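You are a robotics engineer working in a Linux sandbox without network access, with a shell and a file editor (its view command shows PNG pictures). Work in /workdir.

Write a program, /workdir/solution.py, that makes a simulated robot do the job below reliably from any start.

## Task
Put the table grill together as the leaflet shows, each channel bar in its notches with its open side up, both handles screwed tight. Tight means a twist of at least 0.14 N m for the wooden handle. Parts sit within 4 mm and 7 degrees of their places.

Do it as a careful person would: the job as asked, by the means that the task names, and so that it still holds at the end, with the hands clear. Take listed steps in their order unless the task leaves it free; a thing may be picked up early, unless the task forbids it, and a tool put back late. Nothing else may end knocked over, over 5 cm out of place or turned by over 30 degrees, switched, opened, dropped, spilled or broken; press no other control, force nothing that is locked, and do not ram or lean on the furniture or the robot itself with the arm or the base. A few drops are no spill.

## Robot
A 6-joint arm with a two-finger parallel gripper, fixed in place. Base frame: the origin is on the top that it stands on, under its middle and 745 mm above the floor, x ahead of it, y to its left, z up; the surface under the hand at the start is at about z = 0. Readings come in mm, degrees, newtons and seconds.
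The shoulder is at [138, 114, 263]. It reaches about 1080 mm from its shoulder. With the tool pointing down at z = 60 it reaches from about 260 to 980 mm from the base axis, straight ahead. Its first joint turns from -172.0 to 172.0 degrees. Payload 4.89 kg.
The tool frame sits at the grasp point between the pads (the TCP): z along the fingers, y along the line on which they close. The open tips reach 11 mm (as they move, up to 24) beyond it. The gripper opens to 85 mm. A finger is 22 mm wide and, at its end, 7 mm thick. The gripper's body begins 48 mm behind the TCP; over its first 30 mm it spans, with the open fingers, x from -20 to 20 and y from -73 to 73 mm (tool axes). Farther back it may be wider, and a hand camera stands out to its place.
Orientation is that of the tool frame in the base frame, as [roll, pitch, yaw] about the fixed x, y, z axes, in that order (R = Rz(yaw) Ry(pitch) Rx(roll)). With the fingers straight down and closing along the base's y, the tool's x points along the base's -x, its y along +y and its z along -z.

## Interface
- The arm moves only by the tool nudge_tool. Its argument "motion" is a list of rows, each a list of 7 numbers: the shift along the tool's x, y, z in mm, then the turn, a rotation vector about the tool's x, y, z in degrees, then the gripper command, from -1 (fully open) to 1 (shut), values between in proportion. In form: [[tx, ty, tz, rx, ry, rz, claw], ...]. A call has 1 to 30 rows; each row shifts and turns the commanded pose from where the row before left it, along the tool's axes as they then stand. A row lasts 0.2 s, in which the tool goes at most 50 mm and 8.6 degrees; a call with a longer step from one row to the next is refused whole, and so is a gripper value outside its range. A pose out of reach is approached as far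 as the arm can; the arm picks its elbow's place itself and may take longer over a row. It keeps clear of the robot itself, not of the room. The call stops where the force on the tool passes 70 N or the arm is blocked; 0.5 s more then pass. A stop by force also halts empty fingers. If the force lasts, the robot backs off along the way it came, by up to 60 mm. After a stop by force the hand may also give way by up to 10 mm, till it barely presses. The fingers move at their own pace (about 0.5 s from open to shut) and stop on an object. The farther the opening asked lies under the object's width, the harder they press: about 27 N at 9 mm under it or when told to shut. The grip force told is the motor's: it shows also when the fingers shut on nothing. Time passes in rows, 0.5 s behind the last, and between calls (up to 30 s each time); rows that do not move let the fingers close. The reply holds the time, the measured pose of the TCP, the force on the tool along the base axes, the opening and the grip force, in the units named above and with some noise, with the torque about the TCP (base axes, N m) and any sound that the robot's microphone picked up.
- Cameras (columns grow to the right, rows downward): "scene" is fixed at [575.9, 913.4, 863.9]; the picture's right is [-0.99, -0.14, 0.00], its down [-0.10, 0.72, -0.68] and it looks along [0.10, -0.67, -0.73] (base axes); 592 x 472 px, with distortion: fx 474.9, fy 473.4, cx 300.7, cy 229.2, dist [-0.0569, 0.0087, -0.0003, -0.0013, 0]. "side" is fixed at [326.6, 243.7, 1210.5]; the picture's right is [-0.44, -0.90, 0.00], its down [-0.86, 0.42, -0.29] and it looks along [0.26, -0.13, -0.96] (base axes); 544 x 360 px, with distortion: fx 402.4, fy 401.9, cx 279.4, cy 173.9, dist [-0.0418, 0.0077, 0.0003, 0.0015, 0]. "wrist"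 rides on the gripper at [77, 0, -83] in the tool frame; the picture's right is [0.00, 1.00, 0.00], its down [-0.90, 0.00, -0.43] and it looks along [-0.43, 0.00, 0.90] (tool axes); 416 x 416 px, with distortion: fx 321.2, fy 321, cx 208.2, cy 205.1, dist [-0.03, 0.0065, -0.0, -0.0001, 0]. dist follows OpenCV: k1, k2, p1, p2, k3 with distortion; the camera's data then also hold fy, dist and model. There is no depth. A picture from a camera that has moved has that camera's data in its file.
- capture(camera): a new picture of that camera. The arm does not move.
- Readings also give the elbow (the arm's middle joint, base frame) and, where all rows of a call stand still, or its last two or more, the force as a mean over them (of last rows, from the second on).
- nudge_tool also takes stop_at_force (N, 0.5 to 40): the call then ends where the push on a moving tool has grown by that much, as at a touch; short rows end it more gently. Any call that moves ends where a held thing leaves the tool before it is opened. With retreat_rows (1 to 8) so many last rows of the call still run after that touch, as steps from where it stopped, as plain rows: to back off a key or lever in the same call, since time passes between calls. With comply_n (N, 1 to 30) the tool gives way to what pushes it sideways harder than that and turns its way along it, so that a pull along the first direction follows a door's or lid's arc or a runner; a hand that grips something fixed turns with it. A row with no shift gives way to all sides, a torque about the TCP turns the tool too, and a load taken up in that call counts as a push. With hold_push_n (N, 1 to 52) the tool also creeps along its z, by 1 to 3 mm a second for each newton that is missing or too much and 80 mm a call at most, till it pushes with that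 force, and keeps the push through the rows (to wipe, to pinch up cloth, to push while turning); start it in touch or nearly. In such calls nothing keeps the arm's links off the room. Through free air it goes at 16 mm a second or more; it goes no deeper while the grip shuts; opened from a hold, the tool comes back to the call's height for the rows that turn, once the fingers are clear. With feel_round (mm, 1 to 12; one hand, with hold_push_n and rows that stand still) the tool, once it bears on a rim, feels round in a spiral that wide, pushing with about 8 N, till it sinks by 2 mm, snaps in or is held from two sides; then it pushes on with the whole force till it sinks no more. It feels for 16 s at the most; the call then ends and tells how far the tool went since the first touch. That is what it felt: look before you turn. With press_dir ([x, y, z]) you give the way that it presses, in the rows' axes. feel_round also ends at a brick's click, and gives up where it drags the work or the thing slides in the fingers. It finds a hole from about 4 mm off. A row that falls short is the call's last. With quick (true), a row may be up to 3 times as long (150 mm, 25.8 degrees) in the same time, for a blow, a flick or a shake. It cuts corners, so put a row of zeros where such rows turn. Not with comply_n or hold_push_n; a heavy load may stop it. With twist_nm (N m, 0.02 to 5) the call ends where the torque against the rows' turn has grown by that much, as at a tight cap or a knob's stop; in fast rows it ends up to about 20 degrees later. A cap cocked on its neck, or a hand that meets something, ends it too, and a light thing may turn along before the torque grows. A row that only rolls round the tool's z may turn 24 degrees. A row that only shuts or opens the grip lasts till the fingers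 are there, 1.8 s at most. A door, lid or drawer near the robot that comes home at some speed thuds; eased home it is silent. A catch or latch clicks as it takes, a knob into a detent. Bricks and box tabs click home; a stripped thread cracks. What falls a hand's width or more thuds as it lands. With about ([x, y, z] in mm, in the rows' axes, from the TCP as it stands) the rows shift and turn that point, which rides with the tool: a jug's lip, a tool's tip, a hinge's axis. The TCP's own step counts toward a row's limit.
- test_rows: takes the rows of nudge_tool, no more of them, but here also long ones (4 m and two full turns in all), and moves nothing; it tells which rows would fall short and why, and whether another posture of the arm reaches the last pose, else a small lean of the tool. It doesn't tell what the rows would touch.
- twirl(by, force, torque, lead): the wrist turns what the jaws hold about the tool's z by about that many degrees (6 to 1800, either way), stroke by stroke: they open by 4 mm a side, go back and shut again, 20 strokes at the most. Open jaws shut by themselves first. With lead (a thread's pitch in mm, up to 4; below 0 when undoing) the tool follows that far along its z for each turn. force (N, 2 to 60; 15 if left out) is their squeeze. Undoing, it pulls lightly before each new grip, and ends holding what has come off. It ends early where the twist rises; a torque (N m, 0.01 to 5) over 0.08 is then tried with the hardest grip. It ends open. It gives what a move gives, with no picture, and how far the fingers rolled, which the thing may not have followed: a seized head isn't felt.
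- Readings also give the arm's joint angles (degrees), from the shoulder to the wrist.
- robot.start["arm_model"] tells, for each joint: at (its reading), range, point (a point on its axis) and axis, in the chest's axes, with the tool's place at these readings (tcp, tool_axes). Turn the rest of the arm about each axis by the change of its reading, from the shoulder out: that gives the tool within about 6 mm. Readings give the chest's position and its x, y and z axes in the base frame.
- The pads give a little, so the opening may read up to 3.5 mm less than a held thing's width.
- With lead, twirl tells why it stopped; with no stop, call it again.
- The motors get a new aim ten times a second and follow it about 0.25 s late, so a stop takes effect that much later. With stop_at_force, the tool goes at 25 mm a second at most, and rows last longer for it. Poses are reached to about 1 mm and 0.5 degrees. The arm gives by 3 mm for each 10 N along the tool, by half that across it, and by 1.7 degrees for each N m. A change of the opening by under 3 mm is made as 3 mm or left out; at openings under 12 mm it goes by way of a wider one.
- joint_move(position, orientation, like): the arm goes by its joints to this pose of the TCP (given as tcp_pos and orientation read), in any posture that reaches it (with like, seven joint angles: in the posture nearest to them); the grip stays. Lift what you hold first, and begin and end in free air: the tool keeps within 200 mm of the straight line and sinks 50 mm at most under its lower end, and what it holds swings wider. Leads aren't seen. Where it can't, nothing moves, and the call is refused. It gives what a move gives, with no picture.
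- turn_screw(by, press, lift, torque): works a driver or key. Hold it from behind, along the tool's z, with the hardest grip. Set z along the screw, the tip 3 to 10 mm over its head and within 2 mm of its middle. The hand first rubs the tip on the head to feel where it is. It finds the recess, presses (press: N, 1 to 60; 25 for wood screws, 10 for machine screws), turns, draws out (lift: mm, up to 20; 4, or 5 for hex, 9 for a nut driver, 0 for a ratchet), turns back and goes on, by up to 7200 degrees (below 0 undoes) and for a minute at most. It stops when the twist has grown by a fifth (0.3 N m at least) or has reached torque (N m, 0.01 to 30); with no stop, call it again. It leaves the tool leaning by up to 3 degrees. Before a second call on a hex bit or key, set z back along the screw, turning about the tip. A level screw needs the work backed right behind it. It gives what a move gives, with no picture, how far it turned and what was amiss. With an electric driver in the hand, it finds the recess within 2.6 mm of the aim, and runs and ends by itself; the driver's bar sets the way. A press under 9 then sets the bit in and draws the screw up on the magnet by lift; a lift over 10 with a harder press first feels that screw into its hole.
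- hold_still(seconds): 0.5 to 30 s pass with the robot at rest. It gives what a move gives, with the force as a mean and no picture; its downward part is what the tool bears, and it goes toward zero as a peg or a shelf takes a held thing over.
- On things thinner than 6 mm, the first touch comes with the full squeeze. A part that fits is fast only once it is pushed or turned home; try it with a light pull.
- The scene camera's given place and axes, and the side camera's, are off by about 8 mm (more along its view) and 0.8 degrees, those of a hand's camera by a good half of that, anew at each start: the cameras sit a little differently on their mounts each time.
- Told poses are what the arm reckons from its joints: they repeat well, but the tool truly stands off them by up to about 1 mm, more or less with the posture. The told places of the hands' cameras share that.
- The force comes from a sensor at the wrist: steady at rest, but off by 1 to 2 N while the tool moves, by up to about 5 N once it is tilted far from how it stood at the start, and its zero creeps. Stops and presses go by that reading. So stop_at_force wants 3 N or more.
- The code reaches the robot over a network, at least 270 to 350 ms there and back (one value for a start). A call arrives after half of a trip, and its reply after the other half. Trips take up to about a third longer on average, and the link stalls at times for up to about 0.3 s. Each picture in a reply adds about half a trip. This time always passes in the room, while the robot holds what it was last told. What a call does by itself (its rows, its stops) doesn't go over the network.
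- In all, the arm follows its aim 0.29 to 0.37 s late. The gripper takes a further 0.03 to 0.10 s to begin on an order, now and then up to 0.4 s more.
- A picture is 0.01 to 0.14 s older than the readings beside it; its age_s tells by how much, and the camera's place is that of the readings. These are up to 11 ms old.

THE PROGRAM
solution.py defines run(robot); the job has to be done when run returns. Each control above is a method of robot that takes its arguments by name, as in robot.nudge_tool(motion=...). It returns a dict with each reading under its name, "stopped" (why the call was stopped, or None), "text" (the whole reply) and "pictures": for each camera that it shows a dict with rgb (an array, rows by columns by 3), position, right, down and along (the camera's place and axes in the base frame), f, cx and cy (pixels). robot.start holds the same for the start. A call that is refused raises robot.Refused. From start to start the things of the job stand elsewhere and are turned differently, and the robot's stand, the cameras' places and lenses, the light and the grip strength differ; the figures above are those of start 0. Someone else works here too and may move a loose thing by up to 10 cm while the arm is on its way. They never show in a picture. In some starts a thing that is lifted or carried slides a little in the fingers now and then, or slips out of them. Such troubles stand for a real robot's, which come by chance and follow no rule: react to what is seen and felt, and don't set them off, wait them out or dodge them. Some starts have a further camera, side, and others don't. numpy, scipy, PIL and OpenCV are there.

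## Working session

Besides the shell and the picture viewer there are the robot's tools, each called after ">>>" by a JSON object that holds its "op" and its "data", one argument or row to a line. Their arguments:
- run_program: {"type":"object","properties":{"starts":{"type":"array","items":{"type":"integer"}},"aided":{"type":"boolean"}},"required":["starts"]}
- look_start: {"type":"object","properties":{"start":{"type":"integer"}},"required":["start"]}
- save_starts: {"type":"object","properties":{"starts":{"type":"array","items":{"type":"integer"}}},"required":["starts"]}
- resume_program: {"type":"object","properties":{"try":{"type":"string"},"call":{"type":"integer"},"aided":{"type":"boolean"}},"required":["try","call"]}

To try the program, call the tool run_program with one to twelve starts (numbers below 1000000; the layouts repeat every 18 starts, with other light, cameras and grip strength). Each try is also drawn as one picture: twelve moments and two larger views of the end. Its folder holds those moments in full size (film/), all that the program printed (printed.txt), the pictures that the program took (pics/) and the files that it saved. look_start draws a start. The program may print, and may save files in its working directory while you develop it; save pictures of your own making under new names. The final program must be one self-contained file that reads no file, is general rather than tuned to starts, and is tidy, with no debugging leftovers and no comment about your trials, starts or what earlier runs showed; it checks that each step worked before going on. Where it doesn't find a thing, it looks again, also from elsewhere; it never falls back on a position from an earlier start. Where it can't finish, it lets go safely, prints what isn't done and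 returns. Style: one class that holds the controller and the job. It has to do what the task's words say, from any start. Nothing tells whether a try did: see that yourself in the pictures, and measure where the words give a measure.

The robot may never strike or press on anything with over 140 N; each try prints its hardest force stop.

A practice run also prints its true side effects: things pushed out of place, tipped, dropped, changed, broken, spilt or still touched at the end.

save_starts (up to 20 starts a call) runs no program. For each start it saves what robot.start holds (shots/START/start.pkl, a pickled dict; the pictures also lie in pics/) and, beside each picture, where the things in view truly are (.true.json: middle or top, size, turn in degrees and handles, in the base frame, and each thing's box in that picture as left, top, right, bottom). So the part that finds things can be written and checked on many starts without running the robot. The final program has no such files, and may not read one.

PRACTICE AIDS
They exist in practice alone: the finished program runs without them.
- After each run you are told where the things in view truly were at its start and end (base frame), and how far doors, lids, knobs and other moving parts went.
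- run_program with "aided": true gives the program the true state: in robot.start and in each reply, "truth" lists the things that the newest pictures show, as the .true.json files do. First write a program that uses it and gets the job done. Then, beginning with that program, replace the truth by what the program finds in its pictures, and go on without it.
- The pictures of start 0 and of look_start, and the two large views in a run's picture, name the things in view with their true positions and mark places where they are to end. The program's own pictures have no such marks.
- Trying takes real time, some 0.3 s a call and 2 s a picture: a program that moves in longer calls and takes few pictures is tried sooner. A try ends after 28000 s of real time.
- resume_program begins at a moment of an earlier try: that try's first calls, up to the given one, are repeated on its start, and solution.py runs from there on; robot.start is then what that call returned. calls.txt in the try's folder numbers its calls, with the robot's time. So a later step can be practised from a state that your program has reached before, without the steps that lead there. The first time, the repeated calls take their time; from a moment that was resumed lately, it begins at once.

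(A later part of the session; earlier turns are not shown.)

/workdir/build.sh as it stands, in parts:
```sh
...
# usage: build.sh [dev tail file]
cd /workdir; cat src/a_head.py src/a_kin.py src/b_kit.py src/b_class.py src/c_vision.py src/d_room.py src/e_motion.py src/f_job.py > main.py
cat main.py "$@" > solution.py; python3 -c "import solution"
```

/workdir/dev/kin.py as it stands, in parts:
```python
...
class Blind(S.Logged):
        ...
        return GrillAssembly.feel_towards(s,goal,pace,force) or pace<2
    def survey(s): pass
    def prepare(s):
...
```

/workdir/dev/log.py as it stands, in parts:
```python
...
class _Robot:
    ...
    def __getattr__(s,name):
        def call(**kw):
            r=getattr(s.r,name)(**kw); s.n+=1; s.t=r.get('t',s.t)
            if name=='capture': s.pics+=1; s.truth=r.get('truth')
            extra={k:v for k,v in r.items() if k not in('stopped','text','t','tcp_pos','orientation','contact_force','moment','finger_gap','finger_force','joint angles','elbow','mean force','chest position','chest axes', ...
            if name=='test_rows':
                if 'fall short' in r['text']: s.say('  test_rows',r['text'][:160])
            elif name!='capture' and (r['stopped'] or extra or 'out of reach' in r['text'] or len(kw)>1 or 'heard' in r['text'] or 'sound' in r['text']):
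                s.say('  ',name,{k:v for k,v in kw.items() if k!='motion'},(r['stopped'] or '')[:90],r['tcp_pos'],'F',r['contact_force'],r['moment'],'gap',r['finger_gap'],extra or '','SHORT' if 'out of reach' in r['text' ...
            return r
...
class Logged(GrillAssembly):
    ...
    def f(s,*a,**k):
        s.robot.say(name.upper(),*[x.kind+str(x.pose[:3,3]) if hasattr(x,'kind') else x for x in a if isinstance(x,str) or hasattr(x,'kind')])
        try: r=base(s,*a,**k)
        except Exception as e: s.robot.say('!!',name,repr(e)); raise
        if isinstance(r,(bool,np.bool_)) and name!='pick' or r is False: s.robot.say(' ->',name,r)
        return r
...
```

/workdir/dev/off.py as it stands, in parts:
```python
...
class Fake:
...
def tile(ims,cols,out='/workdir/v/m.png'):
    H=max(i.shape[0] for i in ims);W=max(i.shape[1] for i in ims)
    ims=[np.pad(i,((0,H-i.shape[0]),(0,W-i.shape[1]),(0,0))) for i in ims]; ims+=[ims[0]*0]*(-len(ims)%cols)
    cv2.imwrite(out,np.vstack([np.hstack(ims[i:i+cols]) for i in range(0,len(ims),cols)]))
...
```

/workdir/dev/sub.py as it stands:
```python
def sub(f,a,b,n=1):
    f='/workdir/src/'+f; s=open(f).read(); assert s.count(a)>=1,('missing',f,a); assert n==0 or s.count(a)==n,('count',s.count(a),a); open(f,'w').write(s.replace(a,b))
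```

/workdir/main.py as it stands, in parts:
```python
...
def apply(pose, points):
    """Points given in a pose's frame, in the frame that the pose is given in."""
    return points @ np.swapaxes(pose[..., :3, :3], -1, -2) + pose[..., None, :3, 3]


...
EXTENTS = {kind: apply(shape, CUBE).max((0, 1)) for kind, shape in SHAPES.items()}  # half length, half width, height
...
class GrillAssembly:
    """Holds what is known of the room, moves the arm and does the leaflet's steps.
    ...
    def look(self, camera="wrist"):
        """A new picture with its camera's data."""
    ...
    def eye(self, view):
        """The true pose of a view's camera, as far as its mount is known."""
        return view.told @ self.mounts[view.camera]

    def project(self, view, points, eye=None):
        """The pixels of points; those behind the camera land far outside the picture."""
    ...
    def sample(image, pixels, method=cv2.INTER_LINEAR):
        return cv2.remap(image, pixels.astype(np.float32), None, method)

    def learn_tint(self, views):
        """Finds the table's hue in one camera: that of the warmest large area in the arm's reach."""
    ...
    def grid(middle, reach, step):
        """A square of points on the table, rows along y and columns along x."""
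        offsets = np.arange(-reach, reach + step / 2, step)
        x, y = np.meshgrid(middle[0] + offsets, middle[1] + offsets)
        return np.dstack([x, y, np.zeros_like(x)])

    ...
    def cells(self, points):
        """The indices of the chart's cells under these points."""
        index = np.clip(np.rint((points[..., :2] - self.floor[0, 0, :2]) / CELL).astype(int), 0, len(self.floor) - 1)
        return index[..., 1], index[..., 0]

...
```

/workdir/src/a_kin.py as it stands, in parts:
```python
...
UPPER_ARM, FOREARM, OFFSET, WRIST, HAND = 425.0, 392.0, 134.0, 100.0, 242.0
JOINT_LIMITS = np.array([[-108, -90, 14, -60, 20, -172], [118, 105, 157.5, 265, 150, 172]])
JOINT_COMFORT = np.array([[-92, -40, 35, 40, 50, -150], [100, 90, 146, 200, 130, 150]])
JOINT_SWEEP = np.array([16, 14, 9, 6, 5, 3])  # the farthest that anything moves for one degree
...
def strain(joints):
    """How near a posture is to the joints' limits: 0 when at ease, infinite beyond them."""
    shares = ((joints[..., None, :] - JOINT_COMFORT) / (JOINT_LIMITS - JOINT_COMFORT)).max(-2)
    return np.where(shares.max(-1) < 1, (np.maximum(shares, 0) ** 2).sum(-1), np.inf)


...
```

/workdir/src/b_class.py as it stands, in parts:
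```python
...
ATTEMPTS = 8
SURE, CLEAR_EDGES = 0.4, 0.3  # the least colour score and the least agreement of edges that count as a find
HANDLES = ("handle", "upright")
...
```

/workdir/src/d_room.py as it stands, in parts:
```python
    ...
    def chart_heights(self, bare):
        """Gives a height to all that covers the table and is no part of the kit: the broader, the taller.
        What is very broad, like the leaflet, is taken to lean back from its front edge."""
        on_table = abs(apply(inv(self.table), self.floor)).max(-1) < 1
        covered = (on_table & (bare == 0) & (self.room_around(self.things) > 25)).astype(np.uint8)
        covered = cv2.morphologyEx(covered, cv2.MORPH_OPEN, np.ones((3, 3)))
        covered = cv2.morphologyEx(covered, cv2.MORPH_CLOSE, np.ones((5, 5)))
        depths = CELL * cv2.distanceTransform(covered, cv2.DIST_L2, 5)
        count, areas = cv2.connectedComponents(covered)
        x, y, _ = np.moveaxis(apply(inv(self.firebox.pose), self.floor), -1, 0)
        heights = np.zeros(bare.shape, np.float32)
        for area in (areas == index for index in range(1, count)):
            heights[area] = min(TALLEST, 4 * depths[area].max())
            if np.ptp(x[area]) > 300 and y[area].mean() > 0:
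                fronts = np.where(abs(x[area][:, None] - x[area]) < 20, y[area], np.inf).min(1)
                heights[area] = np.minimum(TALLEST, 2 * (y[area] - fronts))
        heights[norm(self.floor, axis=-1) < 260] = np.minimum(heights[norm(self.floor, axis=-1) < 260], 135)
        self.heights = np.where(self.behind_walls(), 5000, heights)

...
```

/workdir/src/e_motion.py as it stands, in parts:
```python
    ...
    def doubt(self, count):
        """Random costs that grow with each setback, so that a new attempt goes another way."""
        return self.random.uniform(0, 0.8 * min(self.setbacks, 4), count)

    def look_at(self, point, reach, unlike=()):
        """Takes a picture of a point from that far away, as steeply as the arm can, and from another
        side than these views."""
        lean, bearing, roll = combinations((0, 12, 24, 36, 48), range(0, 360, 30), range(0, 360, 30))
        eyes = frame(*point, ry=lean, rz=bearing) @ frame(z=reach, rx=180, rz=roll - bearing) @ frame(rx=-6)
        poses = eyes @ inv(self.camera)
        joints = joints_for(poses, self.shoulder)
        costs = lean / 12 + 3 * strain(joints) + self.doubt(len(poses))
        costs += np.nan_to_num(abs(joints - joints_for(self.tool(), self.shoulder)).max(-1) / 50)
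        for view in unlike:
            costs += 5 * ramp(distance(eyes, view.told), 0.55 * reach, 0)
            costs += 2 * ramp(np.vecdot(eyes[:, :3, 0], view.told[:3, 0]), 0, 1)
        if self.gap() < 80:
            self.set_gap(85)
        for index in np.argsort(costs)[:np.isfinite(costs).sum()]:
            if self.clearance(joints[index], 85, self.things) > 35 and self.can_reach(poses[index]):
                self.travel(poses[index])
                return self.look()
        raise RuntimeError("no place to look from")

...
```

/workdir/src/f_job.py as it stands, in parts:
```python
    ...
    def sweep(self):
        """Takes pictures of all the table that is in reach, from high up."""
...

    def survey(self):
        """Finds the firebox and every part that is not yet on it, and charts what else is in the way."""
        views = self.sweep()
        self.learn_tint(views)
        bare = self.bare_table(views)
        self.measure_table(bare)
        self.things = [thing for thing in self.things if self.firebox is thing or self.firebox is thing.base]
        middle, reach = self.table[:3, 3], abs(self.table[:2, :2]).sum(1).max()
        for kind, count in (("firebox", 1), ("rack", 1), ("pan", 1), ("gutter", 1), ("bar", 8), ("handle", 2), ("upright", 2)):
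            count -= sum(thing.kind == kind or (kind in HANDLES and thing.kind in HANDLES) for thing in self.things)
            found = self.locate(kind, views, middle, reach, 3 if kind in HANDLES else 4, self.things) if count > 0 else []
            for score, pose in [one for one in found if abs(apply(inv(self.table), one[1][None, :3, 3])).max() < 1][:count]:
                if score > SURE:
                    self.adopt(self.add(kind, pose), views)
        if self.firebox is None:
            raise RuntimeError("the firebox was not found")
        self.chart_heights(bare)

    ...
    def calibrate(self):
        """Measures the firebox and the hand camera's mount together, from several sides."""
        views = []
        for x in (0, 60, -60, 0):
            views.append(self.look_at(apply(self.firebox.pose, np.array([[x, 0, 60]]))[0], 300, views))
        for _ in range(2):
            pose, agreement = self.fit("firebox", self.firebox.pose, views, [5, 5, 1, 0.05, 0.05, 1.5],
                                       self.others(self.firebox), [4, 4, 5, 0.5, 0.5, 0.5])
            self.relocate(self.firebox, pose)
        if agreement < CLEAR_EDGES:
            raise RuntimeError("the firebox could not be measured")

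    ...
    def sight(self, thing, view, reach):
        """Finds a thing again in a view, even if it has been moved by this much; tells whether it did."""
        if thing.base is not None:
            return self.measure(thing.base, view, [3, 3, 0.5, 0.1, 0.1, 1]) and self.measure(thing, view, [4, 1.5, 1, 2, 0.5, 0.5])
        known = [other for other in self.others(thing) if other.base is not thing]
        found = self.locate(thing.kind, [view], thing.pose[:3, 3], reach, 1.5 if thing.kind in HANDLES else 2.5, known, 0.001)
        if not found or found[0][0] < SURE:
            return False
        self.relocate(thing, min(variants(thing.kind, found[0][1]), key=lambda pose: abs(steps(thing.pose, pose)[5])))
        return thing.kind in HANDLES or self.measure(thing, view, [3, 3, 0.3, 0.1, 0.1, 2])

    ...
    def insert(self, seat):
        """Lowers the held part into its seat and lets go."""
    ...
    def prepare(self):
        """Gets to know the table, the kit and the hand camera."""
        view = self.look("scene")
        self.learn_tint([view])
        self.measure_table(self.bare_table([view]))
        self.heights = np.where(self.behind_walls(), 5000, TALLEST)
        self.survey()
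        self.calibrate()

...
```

```bash
cd /workdir; cat > dev/rerun.py <<'E'
from off import *
def load(run):
    run=glob.glob(f'/workdir/runs/{run}')[0]; st=pickle.load(open(run+'/state.pkl','rb')); i=int(run.split('start')[-1])
    g=GrillAssembly(Fake(i%18)); g.mounts=dict(st['mounts']); g.tints=dict(st['tints']); g.table=st['table']; g.heights=st['heights']; g.st=st; g.dir=run; g.i=i
    g.pics=sorted(glob.glob(run+'/pics/*.png')); setthings(g,st['things']); return g
def setthings(g,ths):
    g.things=[SimpleNamespace(kind=t['kind'],pose=t['pose'],seat=t['seat'],base=t['base'],held=t.get('held')) for t in ths]
    for t in g.things: t.base=next((o for o in g.things if o.kind==t.base),None)
    g.firebox=next((t for t in g.things if t.kind=='firebox'),None)
def pic(g,k,state=False):
    e=[v for v in g.st['views'] if v['index']==k][0]; f=g.pics[k+len(g.pics)-len(g.st['views'])]
    d=json.load(open(f[:-4]+'.json')); d['rgb']=cv2.imread(f)[...,::-1].copy(); g.robot.pic=d; g.reading=dict(g.reading,**e['reading'])
    if state: setthings(g,e['things'])
    v=g.look(e['camera']); v.e=e; return v
def ortho(g,views,step=3):
    R=abs(g.table[:2,:2]).sum(1).max()+40; P=g.grid(g.table[:3,3],R,step); tot=w=0
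    for v in views:
        px=g.project(v,P); r=g.eye(v)[:3,3]-P; k=(g.sample(v.clear,px,cv2.INTER_NEAREST)*(r[...,2]/norm(r,axis=-1))**10)[...,None]
        tot=tot+k*g.sample(v.lens['rgb'],px); w=w+k
    return (255*(tot/(w+1e-12)/255)**0.7)[...,::-1].astype(np.uint8).copy(),P
def roompic(g,views,step=3):
    im,P=ortho(g,views,step); H=g.heights[g.cells(P)]
    col=cv2.applyColorMap(np.clip(H*255/280,0,255).astype(np.uint8),cv2.COLORMAP_JET); m=(H>0)&(H<1000); im[m]=im[m]*0.55+col[m]*0.45; im[H>1000]=im[H>1000]*0.5+np.array([60,0,60])
    for t in g.things:
        c=apply(t.pose,np.array([[-1,-1,0],[1,-1,0],[1,1,0],[-1,1,0]])*EXTENTS[t.kind]); cv2.polylines(im,[np.rint((c[:,:2]-P[0,0,:2])/step).astype(np.int32)],True,(0,255,0))
    return im[::-1]
def sweep_views(g):
    n=next(v['index'] for v in g.st['views'] if v['things']); return [pic(g,k) for k in range(1,n)]
E
cat > dev/t6.py <<'E'
from rerun import *
ims=[]
for r in sys.argv[1:]:
    g=load(r); g.mounts['wrist']=np.eye(4); ims.append(roompic(g,sweep_views(g)))
tile(ims,3)
E
ls runs/014_start0/pics | head -5; python3 dev/t6.py 014_start0 014_start1 014_start5; grep -hE "locate|mount|ERR|fit firebox 4|!!" runs/014_start[15]/log.txt | cut -c1-150
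```

```text
000_scene.json
000_scene.png
000_side.json
000_side.png
000_wrist.json
[34 40s p11]    locate firebox [0.85, 0.37, 0.34, 0.34, 0.34, 0.32, 0.31, 0.31] 
[34 40s p11]    locate rack [0.91, 0.41, 0.38, 0.32] 
[34 40s p11]    locate pan [0.89, 0.56, 0.52, 0.48, 0.48, 0.47, 0.43, 0.42, 0.41, 0.41, 0.39] 
[34 40s p11]    locate gutter [0.84] 
[34 40s p11]    locate bar [0.95, 0.94, 0.93, 0.92, 0.92, 0.9, 0.89, 0.88, 0.46, 0.42, 0.4] 
[34 40s p11]    locate handle [0.85, 0.78] 
[46 71s p15]    fit firebox 4 q=0.60 moved [ 1.2 -1.1 -0.6 -0.  -0.   0.1] 
[46 71s p15]    fit firebox 4 q=0.60 moved [ 0. -0. -0. -0. -0.  0.] 
[46 71s p15] mount [-2.9  1.1  4.   0.4  0.5 -0.1]
[49 77s p16]    locate pan [0.85, 0.33] ERR [-5.8  7.1  0. ] 0.0 tilt 0
[49 77s p16]    fit pan 1 q=0.59 moved [ 4.4 -5.3 -0.1 -0.  -0.   0.2] ERR [-1.4  1.8 -0.1] 0.2 tilt 0
[52 80s p17]    fit shield 1 q=0.69 moved [-0.9  0.9 -0.7 -0.5  0.2  0.1] ERR [ 0.9  0.7 -0.6] 0.1 tilt 0
[55 84s p18]    locate handle [0.97] ERR [-2.1  0.6  0. ] -0.5 tilt 91
[58 88s p19]    locate handle [0.92] ERR [-0.4  0.5  0. ] 1.4 tilt 91
[61 93s p20]    locate gutter [0.93] ERR [ 1.7  0.2 -0. ] 1.0 tilt 0
[61 93s p20]    fit gutter 1 q=0.59 moved [-0.8 -0.4 -0.1 -0.   0.  -0.9] ERR [ 0.9 -0.2 -0.1] 0.1 tilt 0
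[35 42s p11]    locate firebox [0.88, 0.38, 0.35, 0.34, 0.32, 0.32, 0.31, 0.31, 0.31, 0.3, 0.3] 
[35 42s p11]    locate rack [0.88, 0.43, 0.41, 0.36, 0.36] 
[35 42s p11]    locate pan [0.97, 0.51, 0.48, 0.48, 0.47, 0.45, 0.43, 0.42, 0.42, 0.42, 0.41] 
[35 42s p11]    locate gutter [0.83] 
[35 42s p11]    locate bar [0.92, 0.9, 0.89, 0.89, 0.88, 0.87, 0.86, 0.85, 0.41, 0.37, 0.34] 
[35 42s p11]    locate handle [0.88, 0.86] 
[47 75s p15]    fit firebox 4 q=0.60 moved [-3.1  2.4 -0.4  0.   0.  -0.2] 
[47 75s p15]    fit firebox 4 q=0.60 moved [-0.  0. -0. -0.  0. -0.] 
[47 75s p15] mount [ 2.3  2.7 -0.7 -0.2 -0.2  0.2]
[50 80s p16]    locate handle [0.97] ERR [ 0.5 -1.2  0. ] 2.5 tilt 91
[53 85s p17]    locate gutter [0.86] ERR [ 2.2  0.2 -0. ] 1.0 tilt 0
[53 85s p17]    fit gutter 1 q=0.60 moved [-3.5  0.5  0.   0.   0.  -1.2] ERR [-1.3  0.7  0. ] -0.2 tilt 0
[56 90s p18]    locate pan [0.94, 0.35, 0.34, 0.31] ERR [ 0.3 -1.   0. ] 0.0 tilt 0
[56 90s p18]    fit pan 1 q=0.65 moved [-0.5 -0.1 -0.1 -0.   0.  -0.5] ERR [-0.2 -1.1 -0.1] -0.5 tilt 0
[59 94s p19]    fit shield 1 q=0.64 moved [ 0.6  0.2 -0.   0.1 -0.  -0.1] ERR [-0.5  0.7  0.1] -0.1 tilt 0
[62 100s p20]    locate handle [0.96] ERR [ 0.6 -0.   0. ] 0.6 tilt 91
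```

View /workdir/v/m.png

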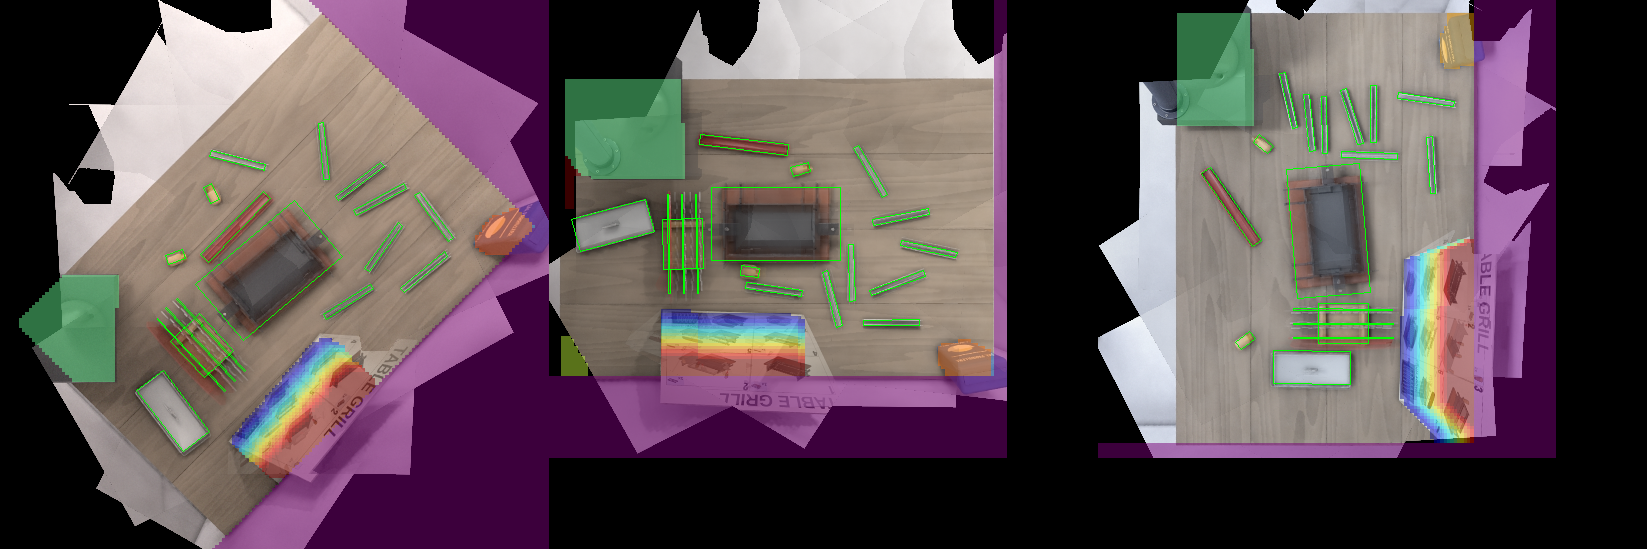

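```bash
cd /workdir; python3 - <<'E'
import sys; sys.path.insert(0,'dev')
from sub import sub
sub('a_kin.py',"[118, 105, 157.5","[108, 105, 157.5"); sub('a_kin.py',"[100, 90, 146","[85, 90, 146")
sub('e_motion.py',"costs = lean / 12 + 3 * strain(joints) + self.doubt(len(poses))","costs = np.where(bearing > 30 * lean, np.inf, lean / 12) + 3 * strain(joints) + self.doubt(len(poses))")
sub('f_job.py','''    def survey(self):
        """Finds the firebox and every part that is not yet on it, and charts what else is in the way."""
        views = self.sweep()
        self.learn_tint(views)
''','''    def survey(self, views):
        """Finds the firebox and every part that is not yet on it, and charts what else is in the way."""
''')
sub('f_job.py','''        self.survey()
        self.calibrate()''','''        views = self.sweep()
        self.learn_tint(views)
        self.survey(views)
        self.calibrate()
        self.survey(views)''')
sub('f_job.py',"                        self.survey()","                        self.survey(self.sweep())")
sub('f_job.py',"[5, 5, 1, 0.05, 0.05, 1.5]","[5, 5, 0.5, 0.05, 0.05, 1.5]")
sub('b_class.py',"SURE, CLEAR_EDGES = 0.4, 0.3","SURE, CLEAR_EDGES = 0.6, 0.3")
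sub('d_room.py',"5000, heights)","5000, cv2.dilate(heights, np.ones((3, 3))))")
sub('f_job.py',"found[0][0] < SURE","found[0][0] < 0.4")
E
sed -i "s/'pictures','taken','truth')}/'pictures','taken','truth') and not k.startswith('joints allow')}/" dev/log.py
sed -i 's/def survey(s): pass/def survey(s,v): pass/' dev/kin.py
./build.sh dev/log.py
```

```text
(no output)
```

>>> {"op": "run_program", "data": {
  "starts": [0,1,2,3,4,5],
  "aided": true
}}

```text
start 0: the program ran to its end; ended at 357 s after 200 calls; force stops 0; side effects: none; picture: runs/015_start0/film.png
truly, at the start (base frame, mm): table grill firebox middle [585.0, 119.0, 51.0], turned -140.0 degrees; ember pan middle [299.0, -302.0, 21.0], turned -53.0 degrees; grease gutter middle [484.0, 251.0, 9.0], turned -135.0 degrees; notched rail middle [415.0, -76.0, 26.0], turned -47.0 degrees; notched rail middle [384.0, -105.0, 26.0], turned -47.0 degrees; wind shield middle [354.0, -134.0, 49.0], turned -47.0 degrees; channel bar middle [741.0, 475.0, 8.0], turned -174.0 degrees; channel bar middle [487.0, 451.0, 8.0], turned -105.0 degrees; channel bar middle [854.0, 391.0, 8.0], turned -53.0 degrees; channel bar middle [923.0, 193.0, 8.0], turned -34.0 degrees; channel bar middle [817.0, 33.0, 8.0], turned 122.0 degrees; channel bar middle [914.0, 336.0, 8.0], turned -61.0 degrees; channel bar middle [1073.0, 282.0, 8.0], turned -144.0 degrees; channel bar middle [1046.0, 120.0, 8.0], turned 129.0 degrees; wooden handle middle [412.0, 349.0, 14.0], turned -63.0 degrees; wooden handle middle [305.0, 161.0, 14.0], turned -160.0 degrees
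truly, at the end (base frame, mm): table grill firebox middle [585.0, 119.0, 51.0], turned -140.0 degrees; ember pan middle [299.0, -302.0, 21.0], turned -53.0 degrees; grease gutter middle [484.0, 251.0, 9.0], turned -135.0 degrees; notched rail middle [415.0, -76.0, 26.0], turned -47.0 degrees; notched rail middle [384.0, -105.0, 26.0], turned -47.0 degrees; wind shield middle [354.0, -134.0, 49.0], turned -47.0 degrees; channel bar middle [741.0, 475.0, 8.0], turned -174.0 degrees; channel bar middle [487.0, 451.0, 8.0], turned -105.0 degrees; channel bar middle [854.0, 391.0, 8.0], turned -53.0 degrees; channel bar middle [923.0, 193.0, 8.0], turned -34.0 degrees; channel bar middle [817.0, 33.0, 8.0], turned 122.0 degrees; channel bar middle [914.0, 336.0, 8.0], turned -61.0 degrees; channel bar middle [1073.0, 282.0, 8.0], turned -144.0 degrees; channel bar middle [1046.0, 120.0, 8.0], turned 129.0 degrees; wooden handle middle [412.0, 349.0, 14.0], turned -63.0 degrees; wooden handle middle [461.0, -521.0, 27.0], turned -81.0 degrees
right handle: the handle did not find its stud
right handle: no free way for the arm
not done: right handle, left handle, ember pan, grease gutter, front rail, rear rail, wind shield, channel bar 1, channel bar 2, channel bar 3, channel bar 4, channel bar 5, channel bar 6, channel bar 7, channel bar 8

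start 1: the program ran to its end; ended at 217 s after 132 calls; force stops 0; side effects: none; picture: runs/015_start1/film.png
truly, at the start (base frame, mm): table grill firebox middle [400.0, -330.0, 51.0], turned -180.0 degrees; ember pan middle [-88.0, -335.0, 21.0], turned -165.0 degrees; grease gutter middle [304.0, -92.0, 9.0], turned -7.0 degrees; notched rail middle [162.0, -390.0, 26.0], turned -89.0 degrees; notched rail middle [120.0, -390.0, 26.0], turned -89.0 degrees; wind shield middle [78.0, -391.0, 49.0], turned -89.0 degrees; channel bar middle [683.0, -171.0, 8.0], turned -150.0 degrees; channel bar middle [774.0, -310.0, 8.0], turned -79.0 degrees; channel bar middle [857.0, -404.0, 8.0], turned -102.0 degrees; channel bar middle [746.0, -626.0, 8.0], turned 89.0 degrees; channel bar middle [625.0, -476.0, 8.0], turned 1.0 degrees; channel bar middle [764.0, -507.0, 8.0], turned -68.0 degrees; channel bar middle [393.0, -528.0, 8.0], turned 82.0 degrees; channel bar middle [568.0, -555.0, 8.0], turned -165.0 degrees; wooden handle middle [474.0, -166.0, 14.0], turned -167.0 degrees; wooden handle middle [324.0, -474.0, 14.0], turned 172.0 degrees
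truly, at the end (base frame, mm): table grill firebox middle [400.0, -330.0, 51.0], turned -180.0 degrees; ember pan middle [-88.0, -335.0, 21.0], turned -165.0 degrees; grease gutter middle [304.0, -92.0, 9.0], turned -7.0 degrees; notched rail middle [162.0, -390.0, 26.0], turned -89.0 degrees; notched rail middle [120.0, -390.0, 26.0], turned -89.0 degrees; wind shield middle [78.0, -391.0, 49.0], turned -89.0 degrees; channel bar middle [683.0, -171.0, 8.0], turned -150.0 degrees; channel bar middle [774.0, -310.0, 8.0], turned -79.0 degrees; channel bar middle [857.0, -404.0, 8.0], turned -102.0 degrees; channel bar middle [746.0, -626.0, 8.0], turned 89.0 degrees; channel bar middle [625.0, -476.0, 8.0], turned 1.0 degrees; channel bar middle [764.0, -507.0, 8.0], turned -68.0 degrees; channel bar middle [393.0, -528.0, 8.0], turned 82.0 degrees; channel bar middle [568.0, -555.0, 8.0], turned -165.0 degrees; wooden handle middle [474.0, -166.0, 14.0], turned -167.0 degrees; wooden handle middle [324.0, -474.0, 14.0], turned 172.0 degrees
not done: right handle, left handle, ember pan, grease gutter, front rail, rear rail, wind shield, channel bar 1, channel bar 2, channel bar 3, channel bar 4, channel bar 5, channel bar 6, channel bar 7, channel bar 8

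start 2: the program ran to its end; ended at 210 s after 154 calls; force stops 0; side effects: none; picture: runs/015_start2/film.png
truly, at the start (base frame, mm): table grill firebox middle [400.0, -330.0, 51.0], turned -180.0 degrees; ember pan middle [-77.0, -440.0, 21.0], turned 170.0 degrees; grease gutter middle [402.0, -57.0, 9.0], turned -92.0 degrees; notched rail middle [167.0, -413.0, 26.0], turned -92.0 degrees; notched rail middle [125.0, -411.0, 26.0], turned -92.0 degrees; wind shield middle [83.0, -409.0, 49.0], turned -92.0 degrees; channel bar middle [662.0, -128.0, 8.0], turned -24.0 degrees; channel bar middle [785.0, -309.0, 8.0], turned -102.0 degrees; channel bar middle [543.0, -537.0, 8.0], turned 92.0 degrees; channel bar middle [703.0, -383.0, 8.0], turned -98.0 degrees; channel bar middle [754.0, -435.0, 8.0], turned -90.0 degrees; channel bar middle [695.0, -486.0, 8.0], turned 80.0 degrees; channel bar middle [666.0, -701.0, 8.0], turned 78.0 degrees; channel bar middle [783.0, -583.0, 8.0], turned -96.0 degrees; wooden handle middle [505.0, -152.0, 14.0], turned -130.0 degrees; wooden handle middle [377.0, -497.0, 14.0], turned 146.0 degrees
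truly, at the end (base frame, mm): table grill firebox middle [400.0, -330.0, 51.0], turned -180.0 degrees; ember pan middle [-77.0, -440.0, 21.0], turned 170.0 degrees; grease gutter middle [402.0, -57.0, 9.0], turned -92.0 degrees; notched rail middle [167.0, -413.0, 26.0], turned -92.0 degrees; notched rail middle [125.0, -411.0, 26.0], turned -92.0 degrees; wind shield middle [83.0, -409.0, 49.0], turned -92.0 degrees; channel bar middle [662.0, -128.0, 8.0], turned -24.0 degrees; channel bar middle [785.0, -309.0, 8.0], turned -102.0 degrees; channel bar middle [543.0, -537.0, 8.0], turned 92.0 degrees; channel bar middle [703.0, -383.0, 8.0], turned -98.0 degrees; channel bar middle [754.0, -435.0, 8.0], turned -90.0 degrees; channel bar middle [695.0, -486.0, 8.0], turned 80.0 degrees; channel bar middle [666.0, -701.0, 8.0], turned 78.0 degrees; channel bar middle [783.0, -583.0, 8.0], turned -96.0 degrees; wooden handle middle [505.0, -152.0, 14.0], turned -130.0 degrees; wooden handle middle [377.0, -497.0, 14.0], turned 146.0 degrees
not done: right handle, left handle, ember pan, grease gutter, front rail, rear rail, wind shield, channel bar 1, channel bar 2, channel bar 3, channel bar 4, channel bar 5, channel bar 6, channel bar 7, channel bar 8

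start 3: the program ran to its end; ended at 1088 s after 515 calls; force stops 0; side effects: none; picture: runs/015_start3/film.png
truly, at the start (base frame, mm): table grill firebox middle [487.0, -324.0, 51.0], turned 178.0 degrees; ember pan middle [-6.0, -400.0, 21.0], turned 165.0 degrees; grease gutter middle [362.0, -49.0, 9.0], turned 171.0 degrees; notched rail middle [242.0, -390.0, 26.0], turned -87.0 degrees; notched rail middle [200.0, -392.0, 26.0], turned -87.0 degrees; wind shield middle [159.0, -394.0, 49.0], turned -87.0 degrees; channel bar middle [915.0, -203.0, 8.0], turned 140.0 degrees; channel bar middle [724.0, -363.0, 8.0], turned 177.0 degrees; channel bar middle [836.0, -340.0, 8.0], turned -83.0 degrees; channel bar middle [861.0, -394.0, 8.0], turned -83.0 degrees; channel bar middle [845.0, -448.0, 8.0], turned -81.0 degrees; channel bar middle [554.0, -529.0, 8.0], turned 135.0 degrees; channel bar middle [780.0, -643.0, 8.0], turned 99.0 degrees; channel bar middle [866.0, -540.0, 8.0], turned 96.0 degrees; wooden handle middle [740.0, -116.0, 14.0], turned 177.0 degrees; wooden handle middle [381.0, -531.0, 14.0], turned 22.0 degrees
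truly, at the end (base frame, mm): table grill firebox middle [487.0, -323.0, 51.0], turned 178.0 degrees; ember pan middle [487.0, -338.0, 61.0], turned 178.0 degrees; grease gutter middle [492.0, -241.0, 82.0], turned 178.0 degrees; notched rail middle [242.0, -390.0, 26.0], turned -87.0 degrees; notched rail middle [200.0, -392.0, 26.0], turned -87.0 degrees; wind shield middle [159.0, -394.0, 49.0], turned -87.0 degrees; channel bar middle [915.0, -203.0, 8.0], turned 140.0 degrees; channel bar middle [724.0, -363.0, 8.0], turned 177.0 degrees; channel bar middle [836.0, -340.0, 8.0], turned -83.0 degrees; channel bar middle [861.0, -394.0, 8.0], turned -83.0 degrees; channel bar middle [845.0, -448.0, 8.0], turned -81.0 degrees; channel bar middle [554.0, -529.0, 8.0], turned 135.0 degrees; channel bar middle [780.0, -643.0, 8.0], turned 99.0 degrees; channel bar middle [866.0, -540.0, 8.0], turned 96.0 degrees; wooden handle middle [664.0, -342.0, 93.0], turned 132.0 degrees; wooden handle middle [308.0, -330.0, 93.0], turned -17.0 degrees
not done: grease gutter, front rail, rear rail, wind shield, channel bar 1, channel bar 2, channel bar 3, channel bar 4, channel bar 5, channel bar 6, channel bar 7, channel bar 8

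start 4: the program ran to its end; ended at 957 s after 427 calls; force stops 2, the hardest at 99 N; side effects: none; picture: runs/015_start4/film.png
truly, at the start (base frame, mm): table grill firebox middle [550.0, -280.0, 51.0], turned -180.0 degrees; ember pan middle [81.0, -362.0, 21.0], turned -50.0 degrees; grease gutter middle [605.0, -2.0, 9.0], turned 133.0 degrees; notched rail middle [314.0, -319.0, 26.0], turned -93.0 degrees; notched rail middle [272.0, -317.0, 26.0], turned -93.0 degrees; wind shield middle [230.0, -315.0, 49.0], turned -93.0 degrees; channel bar middle [895.0, -215.0, 8.0], turned -90.0 degrees; channel bar middle [638.0, -501.0, 8.0], turned -177.0 degrees; channel bar middle [882.0, -285.0, 8.0], turned 88.0 degrees; channel bar middle [825.0, 4.0, 8.0], turned 163.0 degrees; channel bar middle [934.0, -342.0, 8.0], turned 82.0 degrees; channel bar middle [758.0, -509.0, 8.0], turned 94.0 degrees; channel bar middle [925.0, -416.0, 8.0], turned -92.0 degrees; channel bar middle [954.0, -549.0, 8.0], turned -167.0 degrees; wooden handle middle [745.0, -106.0, 14.0], turned -97.0 degrees; wooden handle middle [426.0, -30.0, 14.0], turned 37.0 degrees
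truly, at the end (base frame, mm): table grill firebox middle [485.0, -6.0, 51.0], turned -169.0 degrees; ember pan middle [488.0, -19.0, 61.0], turned 11.0 degrees; grease gutter middle [470.0, 75.0, 77.0], turned -169.0 degrees; notched rail middle [495.0, -40.0, 101.0], turned 1.0 degrees; notched rail middle [480.0, 28.0, 87.0], turned 11.0 degrees; wind shield middle [228.0, -312.0, 49.0], turned -92.0 degrees; channel bar middle [895.0, -215.0, 8.0], turned -90.0 degrees; channel bar middle [638.0, -501.0, 8.0], turned -177.0 degrees; channel bar middle [882.0, -285.0, 8.0], turned 88.0 degrees; channel bar middle [825.0, 4.0, 8.0], turned 163.0 degrees; channel bar middle [934.0, -342.0, 8.0], turned 82.0 degrees; channel bar middle [758.0, -509.0, 8.0], turned 94.0 degrees; channel bar middle [925.0, -416.0, 8.0], turned -92.0 degrees; channel bar middle [954.0, -549.0, 8.0], turned -167.0 degrees; wooden handle middle [663.0, 15.0, 93.0], turned -113.0 degrees; wooden handle middle [313.0, -53.0, 93.0], turned 147.0 degrees
rear rail: the firebox is not where it was
rear rail: the arm did not arrive: out of reach
rear rail: the arm did not arrive: stopped in row 6: the force on the tool passed its limit at 71 N (the readings are from after the stop); the commanded pose is now the measured one
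rear rail: the arm did not arrive: stopped in row 5: the force on the tool passed its limit at 99 N (the readings are from after the stop); the commanded pose is now the measured one
rear rail: it slipped out of the fingers
rear rail: the arm did not arrive: out of reach
not done: rear rail, wind shield, channel bar 1, channel bar 2, channel bar 3, channel bar 4, channel bar 5, channel bar 6, channel bar 7, channel bar 8

start 5: the program ran to its end; ended at 372 s after 180 calls; force stops 0; side effects: none; picture: runs/015_start5/film.png
truly, at the start (base frame, mm): table grill firebox middle [350.0, -510.0, 51.0], turned -85.0 degrees; ember pan middle [301.0, -919.0, 21.0], turned 0.0 degrees; grease gutter middle [59.0, -437.0, 9.0], turned -55.0 degrees; notched rail middle [395.0, -746.0, 26.0], turned 0.0 degrees; notched rail middle [395.0, -788.0, 26.0], turned 0.0 degrees; wind shield middle [395.0, -830.0, 49.0], turned 0.0 degrees; channel bar middle [295.0, -181.0, 8.0], turned 6.0 degrees; channel bar middle [421.0, -163.0, 8.0], turned 19.0 degrees; channel bar middle [232.0, -115.0, 8.0], turned -167.0 degrees; channel bar middle [474.0, -280.0, 8.0], turned -92.0 degrees; channel bar middle [338.0, -189.0, 8.0], turned -179.0 degrees; channel bar middle [485.0, -155.0, 8.0], turned 0.0 degrees; channel bar middle [643.0, -113.0, 8.0], turned -99.0 degrees; channel bar middle [660.0, -308.0, 8.0], turned -176.0 degrees; wooden handle middle [156.0, -251.0, 14.0], turned -41.0 degrees; wooden handle middle [99.0, -838.0, 14.0], turned -144.0 degrees
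truly, at the end (base frame, mm): table grill firebox middle [350.0, -510.0, 51.0], turned -85.0 degrees; ember pan middle [301.0, -919.0, 21.0], turned 0.0 degrees; grease gutter middle [59.0, -437.0, 9.0], turned -55.0 degrees; notched rail middle [395.0, -746.0, 26.0], turned 0.0 degrees; notched rail middle [395.0, -788.0, 26.0], turned 0.0 degrees; wind shield middle [395.0, -830.0, 49.0], turned 0.0 degrees; channel bar middle [295.0, -181.0, 8.0], turned 6.0 degrees; channel bar middle [421.0, -163.0, 8.0], turned 19.0 degrees; channel bar middle [232.0, -115.0, 8.0], turned -167.0 degrees; channel bar middle [474.0, -280.0, 8.0], turned -92.0 degrees; channel bar middle [338.0, -189.0, 8.0], turned -179.0 degrees; channel bar middle [485.0, -155.0, 8.0], turned 0.0 degrees; channel bar middle [643.0, -113.0, 8.0], turned -99.0 degrees; channel bar middle [660.0, -308.0, 8.0], turned -176.0 degrees; wooden handle middle [378.0, -686.0, 93.0], turned 125.0 degrees; wooden handle middle [99.0, -838.0, 14.0], turned -144.0 degrees
not done: left handle, ember pan, grease gutter, front rail, rear rail, wind shield, channel bar 1, channel bar 2, channel bar 3, channel bar 4, channel bar 5, channel bar 6, channel bar 7, channel bar 8
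```

```bash
cd /workdir; show(){ awk '/CALIBRATE/{c=1} c&&/ADVANCE/{p=1} p' $1 | grep -vE "fit (bar|rail|rack|shield|pan|gutter|firebox) 1[0-9] " | cut -c1-230; }; show runs/015_start1/log.txt | head -14; echo ......; show runs/015_start0/log.txt | head -75
```

```text
[46 71s p15] ADVANCE upright
[46 71s p15] FIND handle[ 474.  -166.1    0. ]
[49 84s p16]    locate handle [0.93] ERR [-0.6 -0.5  0. ] 1.4 tilt 91
[51 84s p16]   plan handle 144 cost 0.0 x -14 z 30 tilt -35 mis [-0.  0. -0.] open 48 q [-61.  38. 150. 197.  56. -73.] [-24.  74.  34.  59.  61.  22.] 0.1s
[51 84s p16] PICK handle[ 473.5 -166.6    0. ]
[55 95s p17]    locate handle [0.58, 0.45] ERR [25.   4.3 -0. ] -8.2 tilt 91
[55 95s p17]  -> pick False
[55 95s p17]  -> advance False
[55 95s p17] ADVANCE upright
[55 95s p17] FIND handle[ 498.5 -159.6    0. ]
[60 104s p18]    locate handle [0.99] ERR [-0.  -0.1  0. ] 1.4 tilt 91
[62 104s p18]   plan handle 144 cost 0.0 x -14 z 30 tilt -35 mis [-0.  0. -0.] open 48 q [-61.  38. 150. 197.  56. -72.] [-24.  74.  34.  59.  61.  22.] 0.1s
[62 104s p18] PICK handle[ 474.  -166.1    0. ]
[66 112s p19]    locate handle [0.58, 0.43] ERR [24.   4.9 -0. ] -8.2 tilt 91
......
[49 79s p15] ADVANCE upright
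[49 79s p15] FIND handle[308.1 160.    0. ]
[52 96s p16]    locate handle [0.95] ERR [ 2.5 -0.9  0. ] -0.7 tilt 91
[52 96s p16]   plan handle 144 NONE 4.0s
[54 96s p16]   plan handle 144 cost 0.0 x 4 z 29 tilt 10 mis [-0. -0. -0.] open 48 q [  8.  18. 150. 158.  92. -11.] [ 18.  24. 143. 164.  80.  78.] 0.0s
[54 96s p16] PICK handle[307.6 161.    0. ]
[57 106s p17]    locate handle [0.9] ERR [ 3.7 -0.2  0. ] -0.7 tilt 91
[59 112s p17]    nudge_tool {'stop_at_force': 6}  [312.3, 163.0, 28.4] F [-0.1, 0.0, 0.1] [0.02, 0.0, 0.02] gap 48.0   
[59 112s p17]    felt False [-0.2 -0.4 -0.8] [-0.1 -0.2  0.1]
[60 114s p17]    shut 27.6 27.1 [0.6, -0.3, 0.9]
[61 116s p17] PUT_DOWN
[64 124s p17]    nudge_tool {'stop_at_force': 4} stopped in row 10: the force on the tool changed by as much as was asked; the commanded po [342.0, 276.6, 28.5] F [0.4, 0.1, 1.2] [-0.04, -0.02, 0.03] gap 27.6 {'stopped in row 10':
[64 124s p17]    felt True [ 0.2  0.  12.1] [-0.1  0.2  0. ]
[66 128s p17]  -> advance False
[66 128s p17] ADVANCE upright
[66 128s p17] FIND handle[340.1 280.    0. ]
[70 132s p18]    locate handle [0.98] ERR [0.5 1.  0. ] 84.5 tilt 91
[72 132s p18]   plan handle 144 cost 0.0 x -17 z 28 tilt 45 mis [0. 0. 0.] open 48 q [ 51.  36. 125. 140. 131. -60.] [ 45.  35. 114. 114. 120. 144.] 0.1s
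[72 132s p18] PICK handle[341.1 284.    0. ]
[77 145s p19]    locate handle [0.95] ERR [ 2.  -0.4  0. ] 84.5 tilt 91
[79 150s p19]    nudge_tool {'stop_at_force': 6}  [333.1, 296.8, 29.0] F [0.4, -0.9, 1.7] [0.24, 0.14, 0.04] gap 48.4   
[79 150s p19]    felt False [0.5 0.1 0.5] [ 0.1 -0.3 -0.2]
[80 152s p19]    shut 27.6 26.8 [0.2, -0.6, 2.1]
[81 154s p19] PUT_DOWN
[85 168s p19]    nudge_tool {'stop_at_force': 4} stopped in row 12: the force on the tool changed by as much as was asked; the commanded po [340.2, 294.7, 42.0] F [0.6, -0.9, 1.6] [0.24, 0.06, -0.04] gap 27.6 {'stopped in row 12':
[85 168s p19]    felt True [ 0.6 -0.3 10.4] [-0.  -0.   0.1]
[87 172s p19]  -> advance False
[87 172s p19] ADVANCE upright
[87 172s p19] FIND upright[340.1 280.    0. ]
[93 181s p20]    locate upright [0.94] ERR [ 1.8 -1.1  0. ] -82.0 tilt 0
[95 181s p20]   plan upright 12 cost 0.0 x 0 z 44 tilt 0 mis [ 0.  0. -0.] open 50 q [ 25.  21. 141. 162.  90. -83.] [ -21.    9.  139.  148.   90. -121.] 0.0s
[95 181s p20] PICK upright[341.1 279.5   0. ]
[100 194s p21]    locate upright [0.8] ERR [  4.6 -11.5   0. ] 80.0 tilt 0
[100 194s p21]  -> pick False
[100 194s p21]  -> advance False
[100 194s p21] ADVANCE upright
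[100 194s p21] FIND upright[343.6 268.5   0. ]
[104 198s p22]    locate upright [0.97] ERR [-0.7 -1.4 -0. ] -88.0 tilt 0
[106 198s p22]   plan upright 12 cost 0.0 x 0 z 44 tilt 0 mis [ 0.  0. -0.] open 50 q [  25.   21.  141.  163.   90. -107.] [ -21.    9.  139.  148.   90. -121.] 0.0s
[106 198s p22] PICK upright[338.6 278.5   0. ]
[111 207s p23]    locate upright [0.83] ERR [ 2.1 -3.5  0. ] 80.0 tilt 0
[111 207s p23]  -> pick False
[111 207s p23]  -> advance False
[111 207s p23] ADVANCE upright
[111 207s p23] FIND upright[341.1 276.5   0. ]
[115 211s p24]    locate upright [0.98] ERR [-0.3 -1.   0. ] -76.0 tilt 0
[117 211s p24]   plan upright 12 cost 0.0 x 0 z 44 tilt 0 mis [ 0.  0. -0.] open 50 q [ 25.  21. 141. 162.  90. -89.] [ -21.    9.  139.  148.   90. -121.] 0.0s
[117 211s p24] PICK upright[339.1 279.    0. ]
[122 220s p25]    locate upright [0.79, 0.32] ERR [  4.3 -12.5  -0. ] 86.0 tilt 0
[122 220s p25]  -> pick False
[122 220s p25]  -> advance False
[122 220s p25] ADVANCE upright
[122 220s p25] FIND upright[344.6 268.    0. ]
[126 224s p26]    locate upright [0.96] ERR [ 0.2 -2.1 -0. ] -88.0 tilt 0
[128 224s p26]   plan upright 12 cost 0.0 x 0 z 44 tilt 0 mis [ 0.  0. -0.] open 50 q [  25.   21.  141.  162.   90. -107.] [ -21.    9.  139.  148.   90. -121.] 0.0s
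[128 224s p26] PICK upright[339.6 278.    0. ]
[133 233s p27]    locate upright [0.82] ERR [ 3.1 -5.5  0. ] 80.0 tilt 0
[133 233s p27]  -> pick False
[133 233s p27]  -> advance False
[133 233s p27] ADVANCE upright
[133 233s p27] FIND upright[342.1 274.5   0. ]
[137 237s p28]    locate upright [0.98] ERR [-1.  -1.2  0. ] -76.0 tilt 0
[139 237s p28]   plan upright 12 cost 0.0 x 0 z 44 tilt 0 mis [ 0.  0. -0.] open 50 q [ 25.  21. 141. 163.  90. -89.] [ -21.    9.  139.  148.   90. -121.] 0.0s
[139 237s p28] PICK upright[338.6 278.5   0. ]
[144 246s p29]    locate upright [0.79] ERR [ 2.1 -8.   0. ] 80.0 tilt 0
[146 251s p29]    nudge_tool {'stop_at_force': 6}  [341.2, 271.8, 43.9] F [0.0, 0.0, 0.7] [0.01, 0.02, 0.02] gap 50.4   
[146 251s p29]    felt False [ 0.1 -0.2  0.3] [ 0.1 -0.2  0.1]
[147 252s p29]    shut 27.6 26.9 [-0.1, 0.2, 0.9]
[148 254s p29] SCREW_ON
[152 261s p30]    fit firebox 1 q=0.49 moved [ 1.3  0.4  0.   0.  -0.  -0.3] ERR [ 1.   0.9 -2.1] -0.0 tilt 0
[154 266s p30]    nudge_tool {'stop_at_force': 4} stopped in row 7: the force on the tool changed by as much as was asked; the commanded pos [457.2, -6.9, 121.1] F [0.3, -0.4, 1.3] [0.03, 0.05, 0.02] gap 27.6 {'stopped in row 7': 
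[154 266s p30]    felt True [ 0.4 -0.1 12.7] [-0.  -0.2  0.3]
[155 275s p30]    nudge_tool {'hold_push_n': 8, 'feel_round': 4} stopped in row 5: it sank and bears again, or is held from two sides; the commanded pose i [459.1, -9.6, 115.1] F [0.1, -0.1, 1.7] [0.04, 0.11, 0.01] gap 27.6 {'the 
[155 275s p30] !! screw_on RuntimeError('the handle did not find its stud')
[155 275s p30] !! advance RuntimeError('the handle did not find its stud')
```

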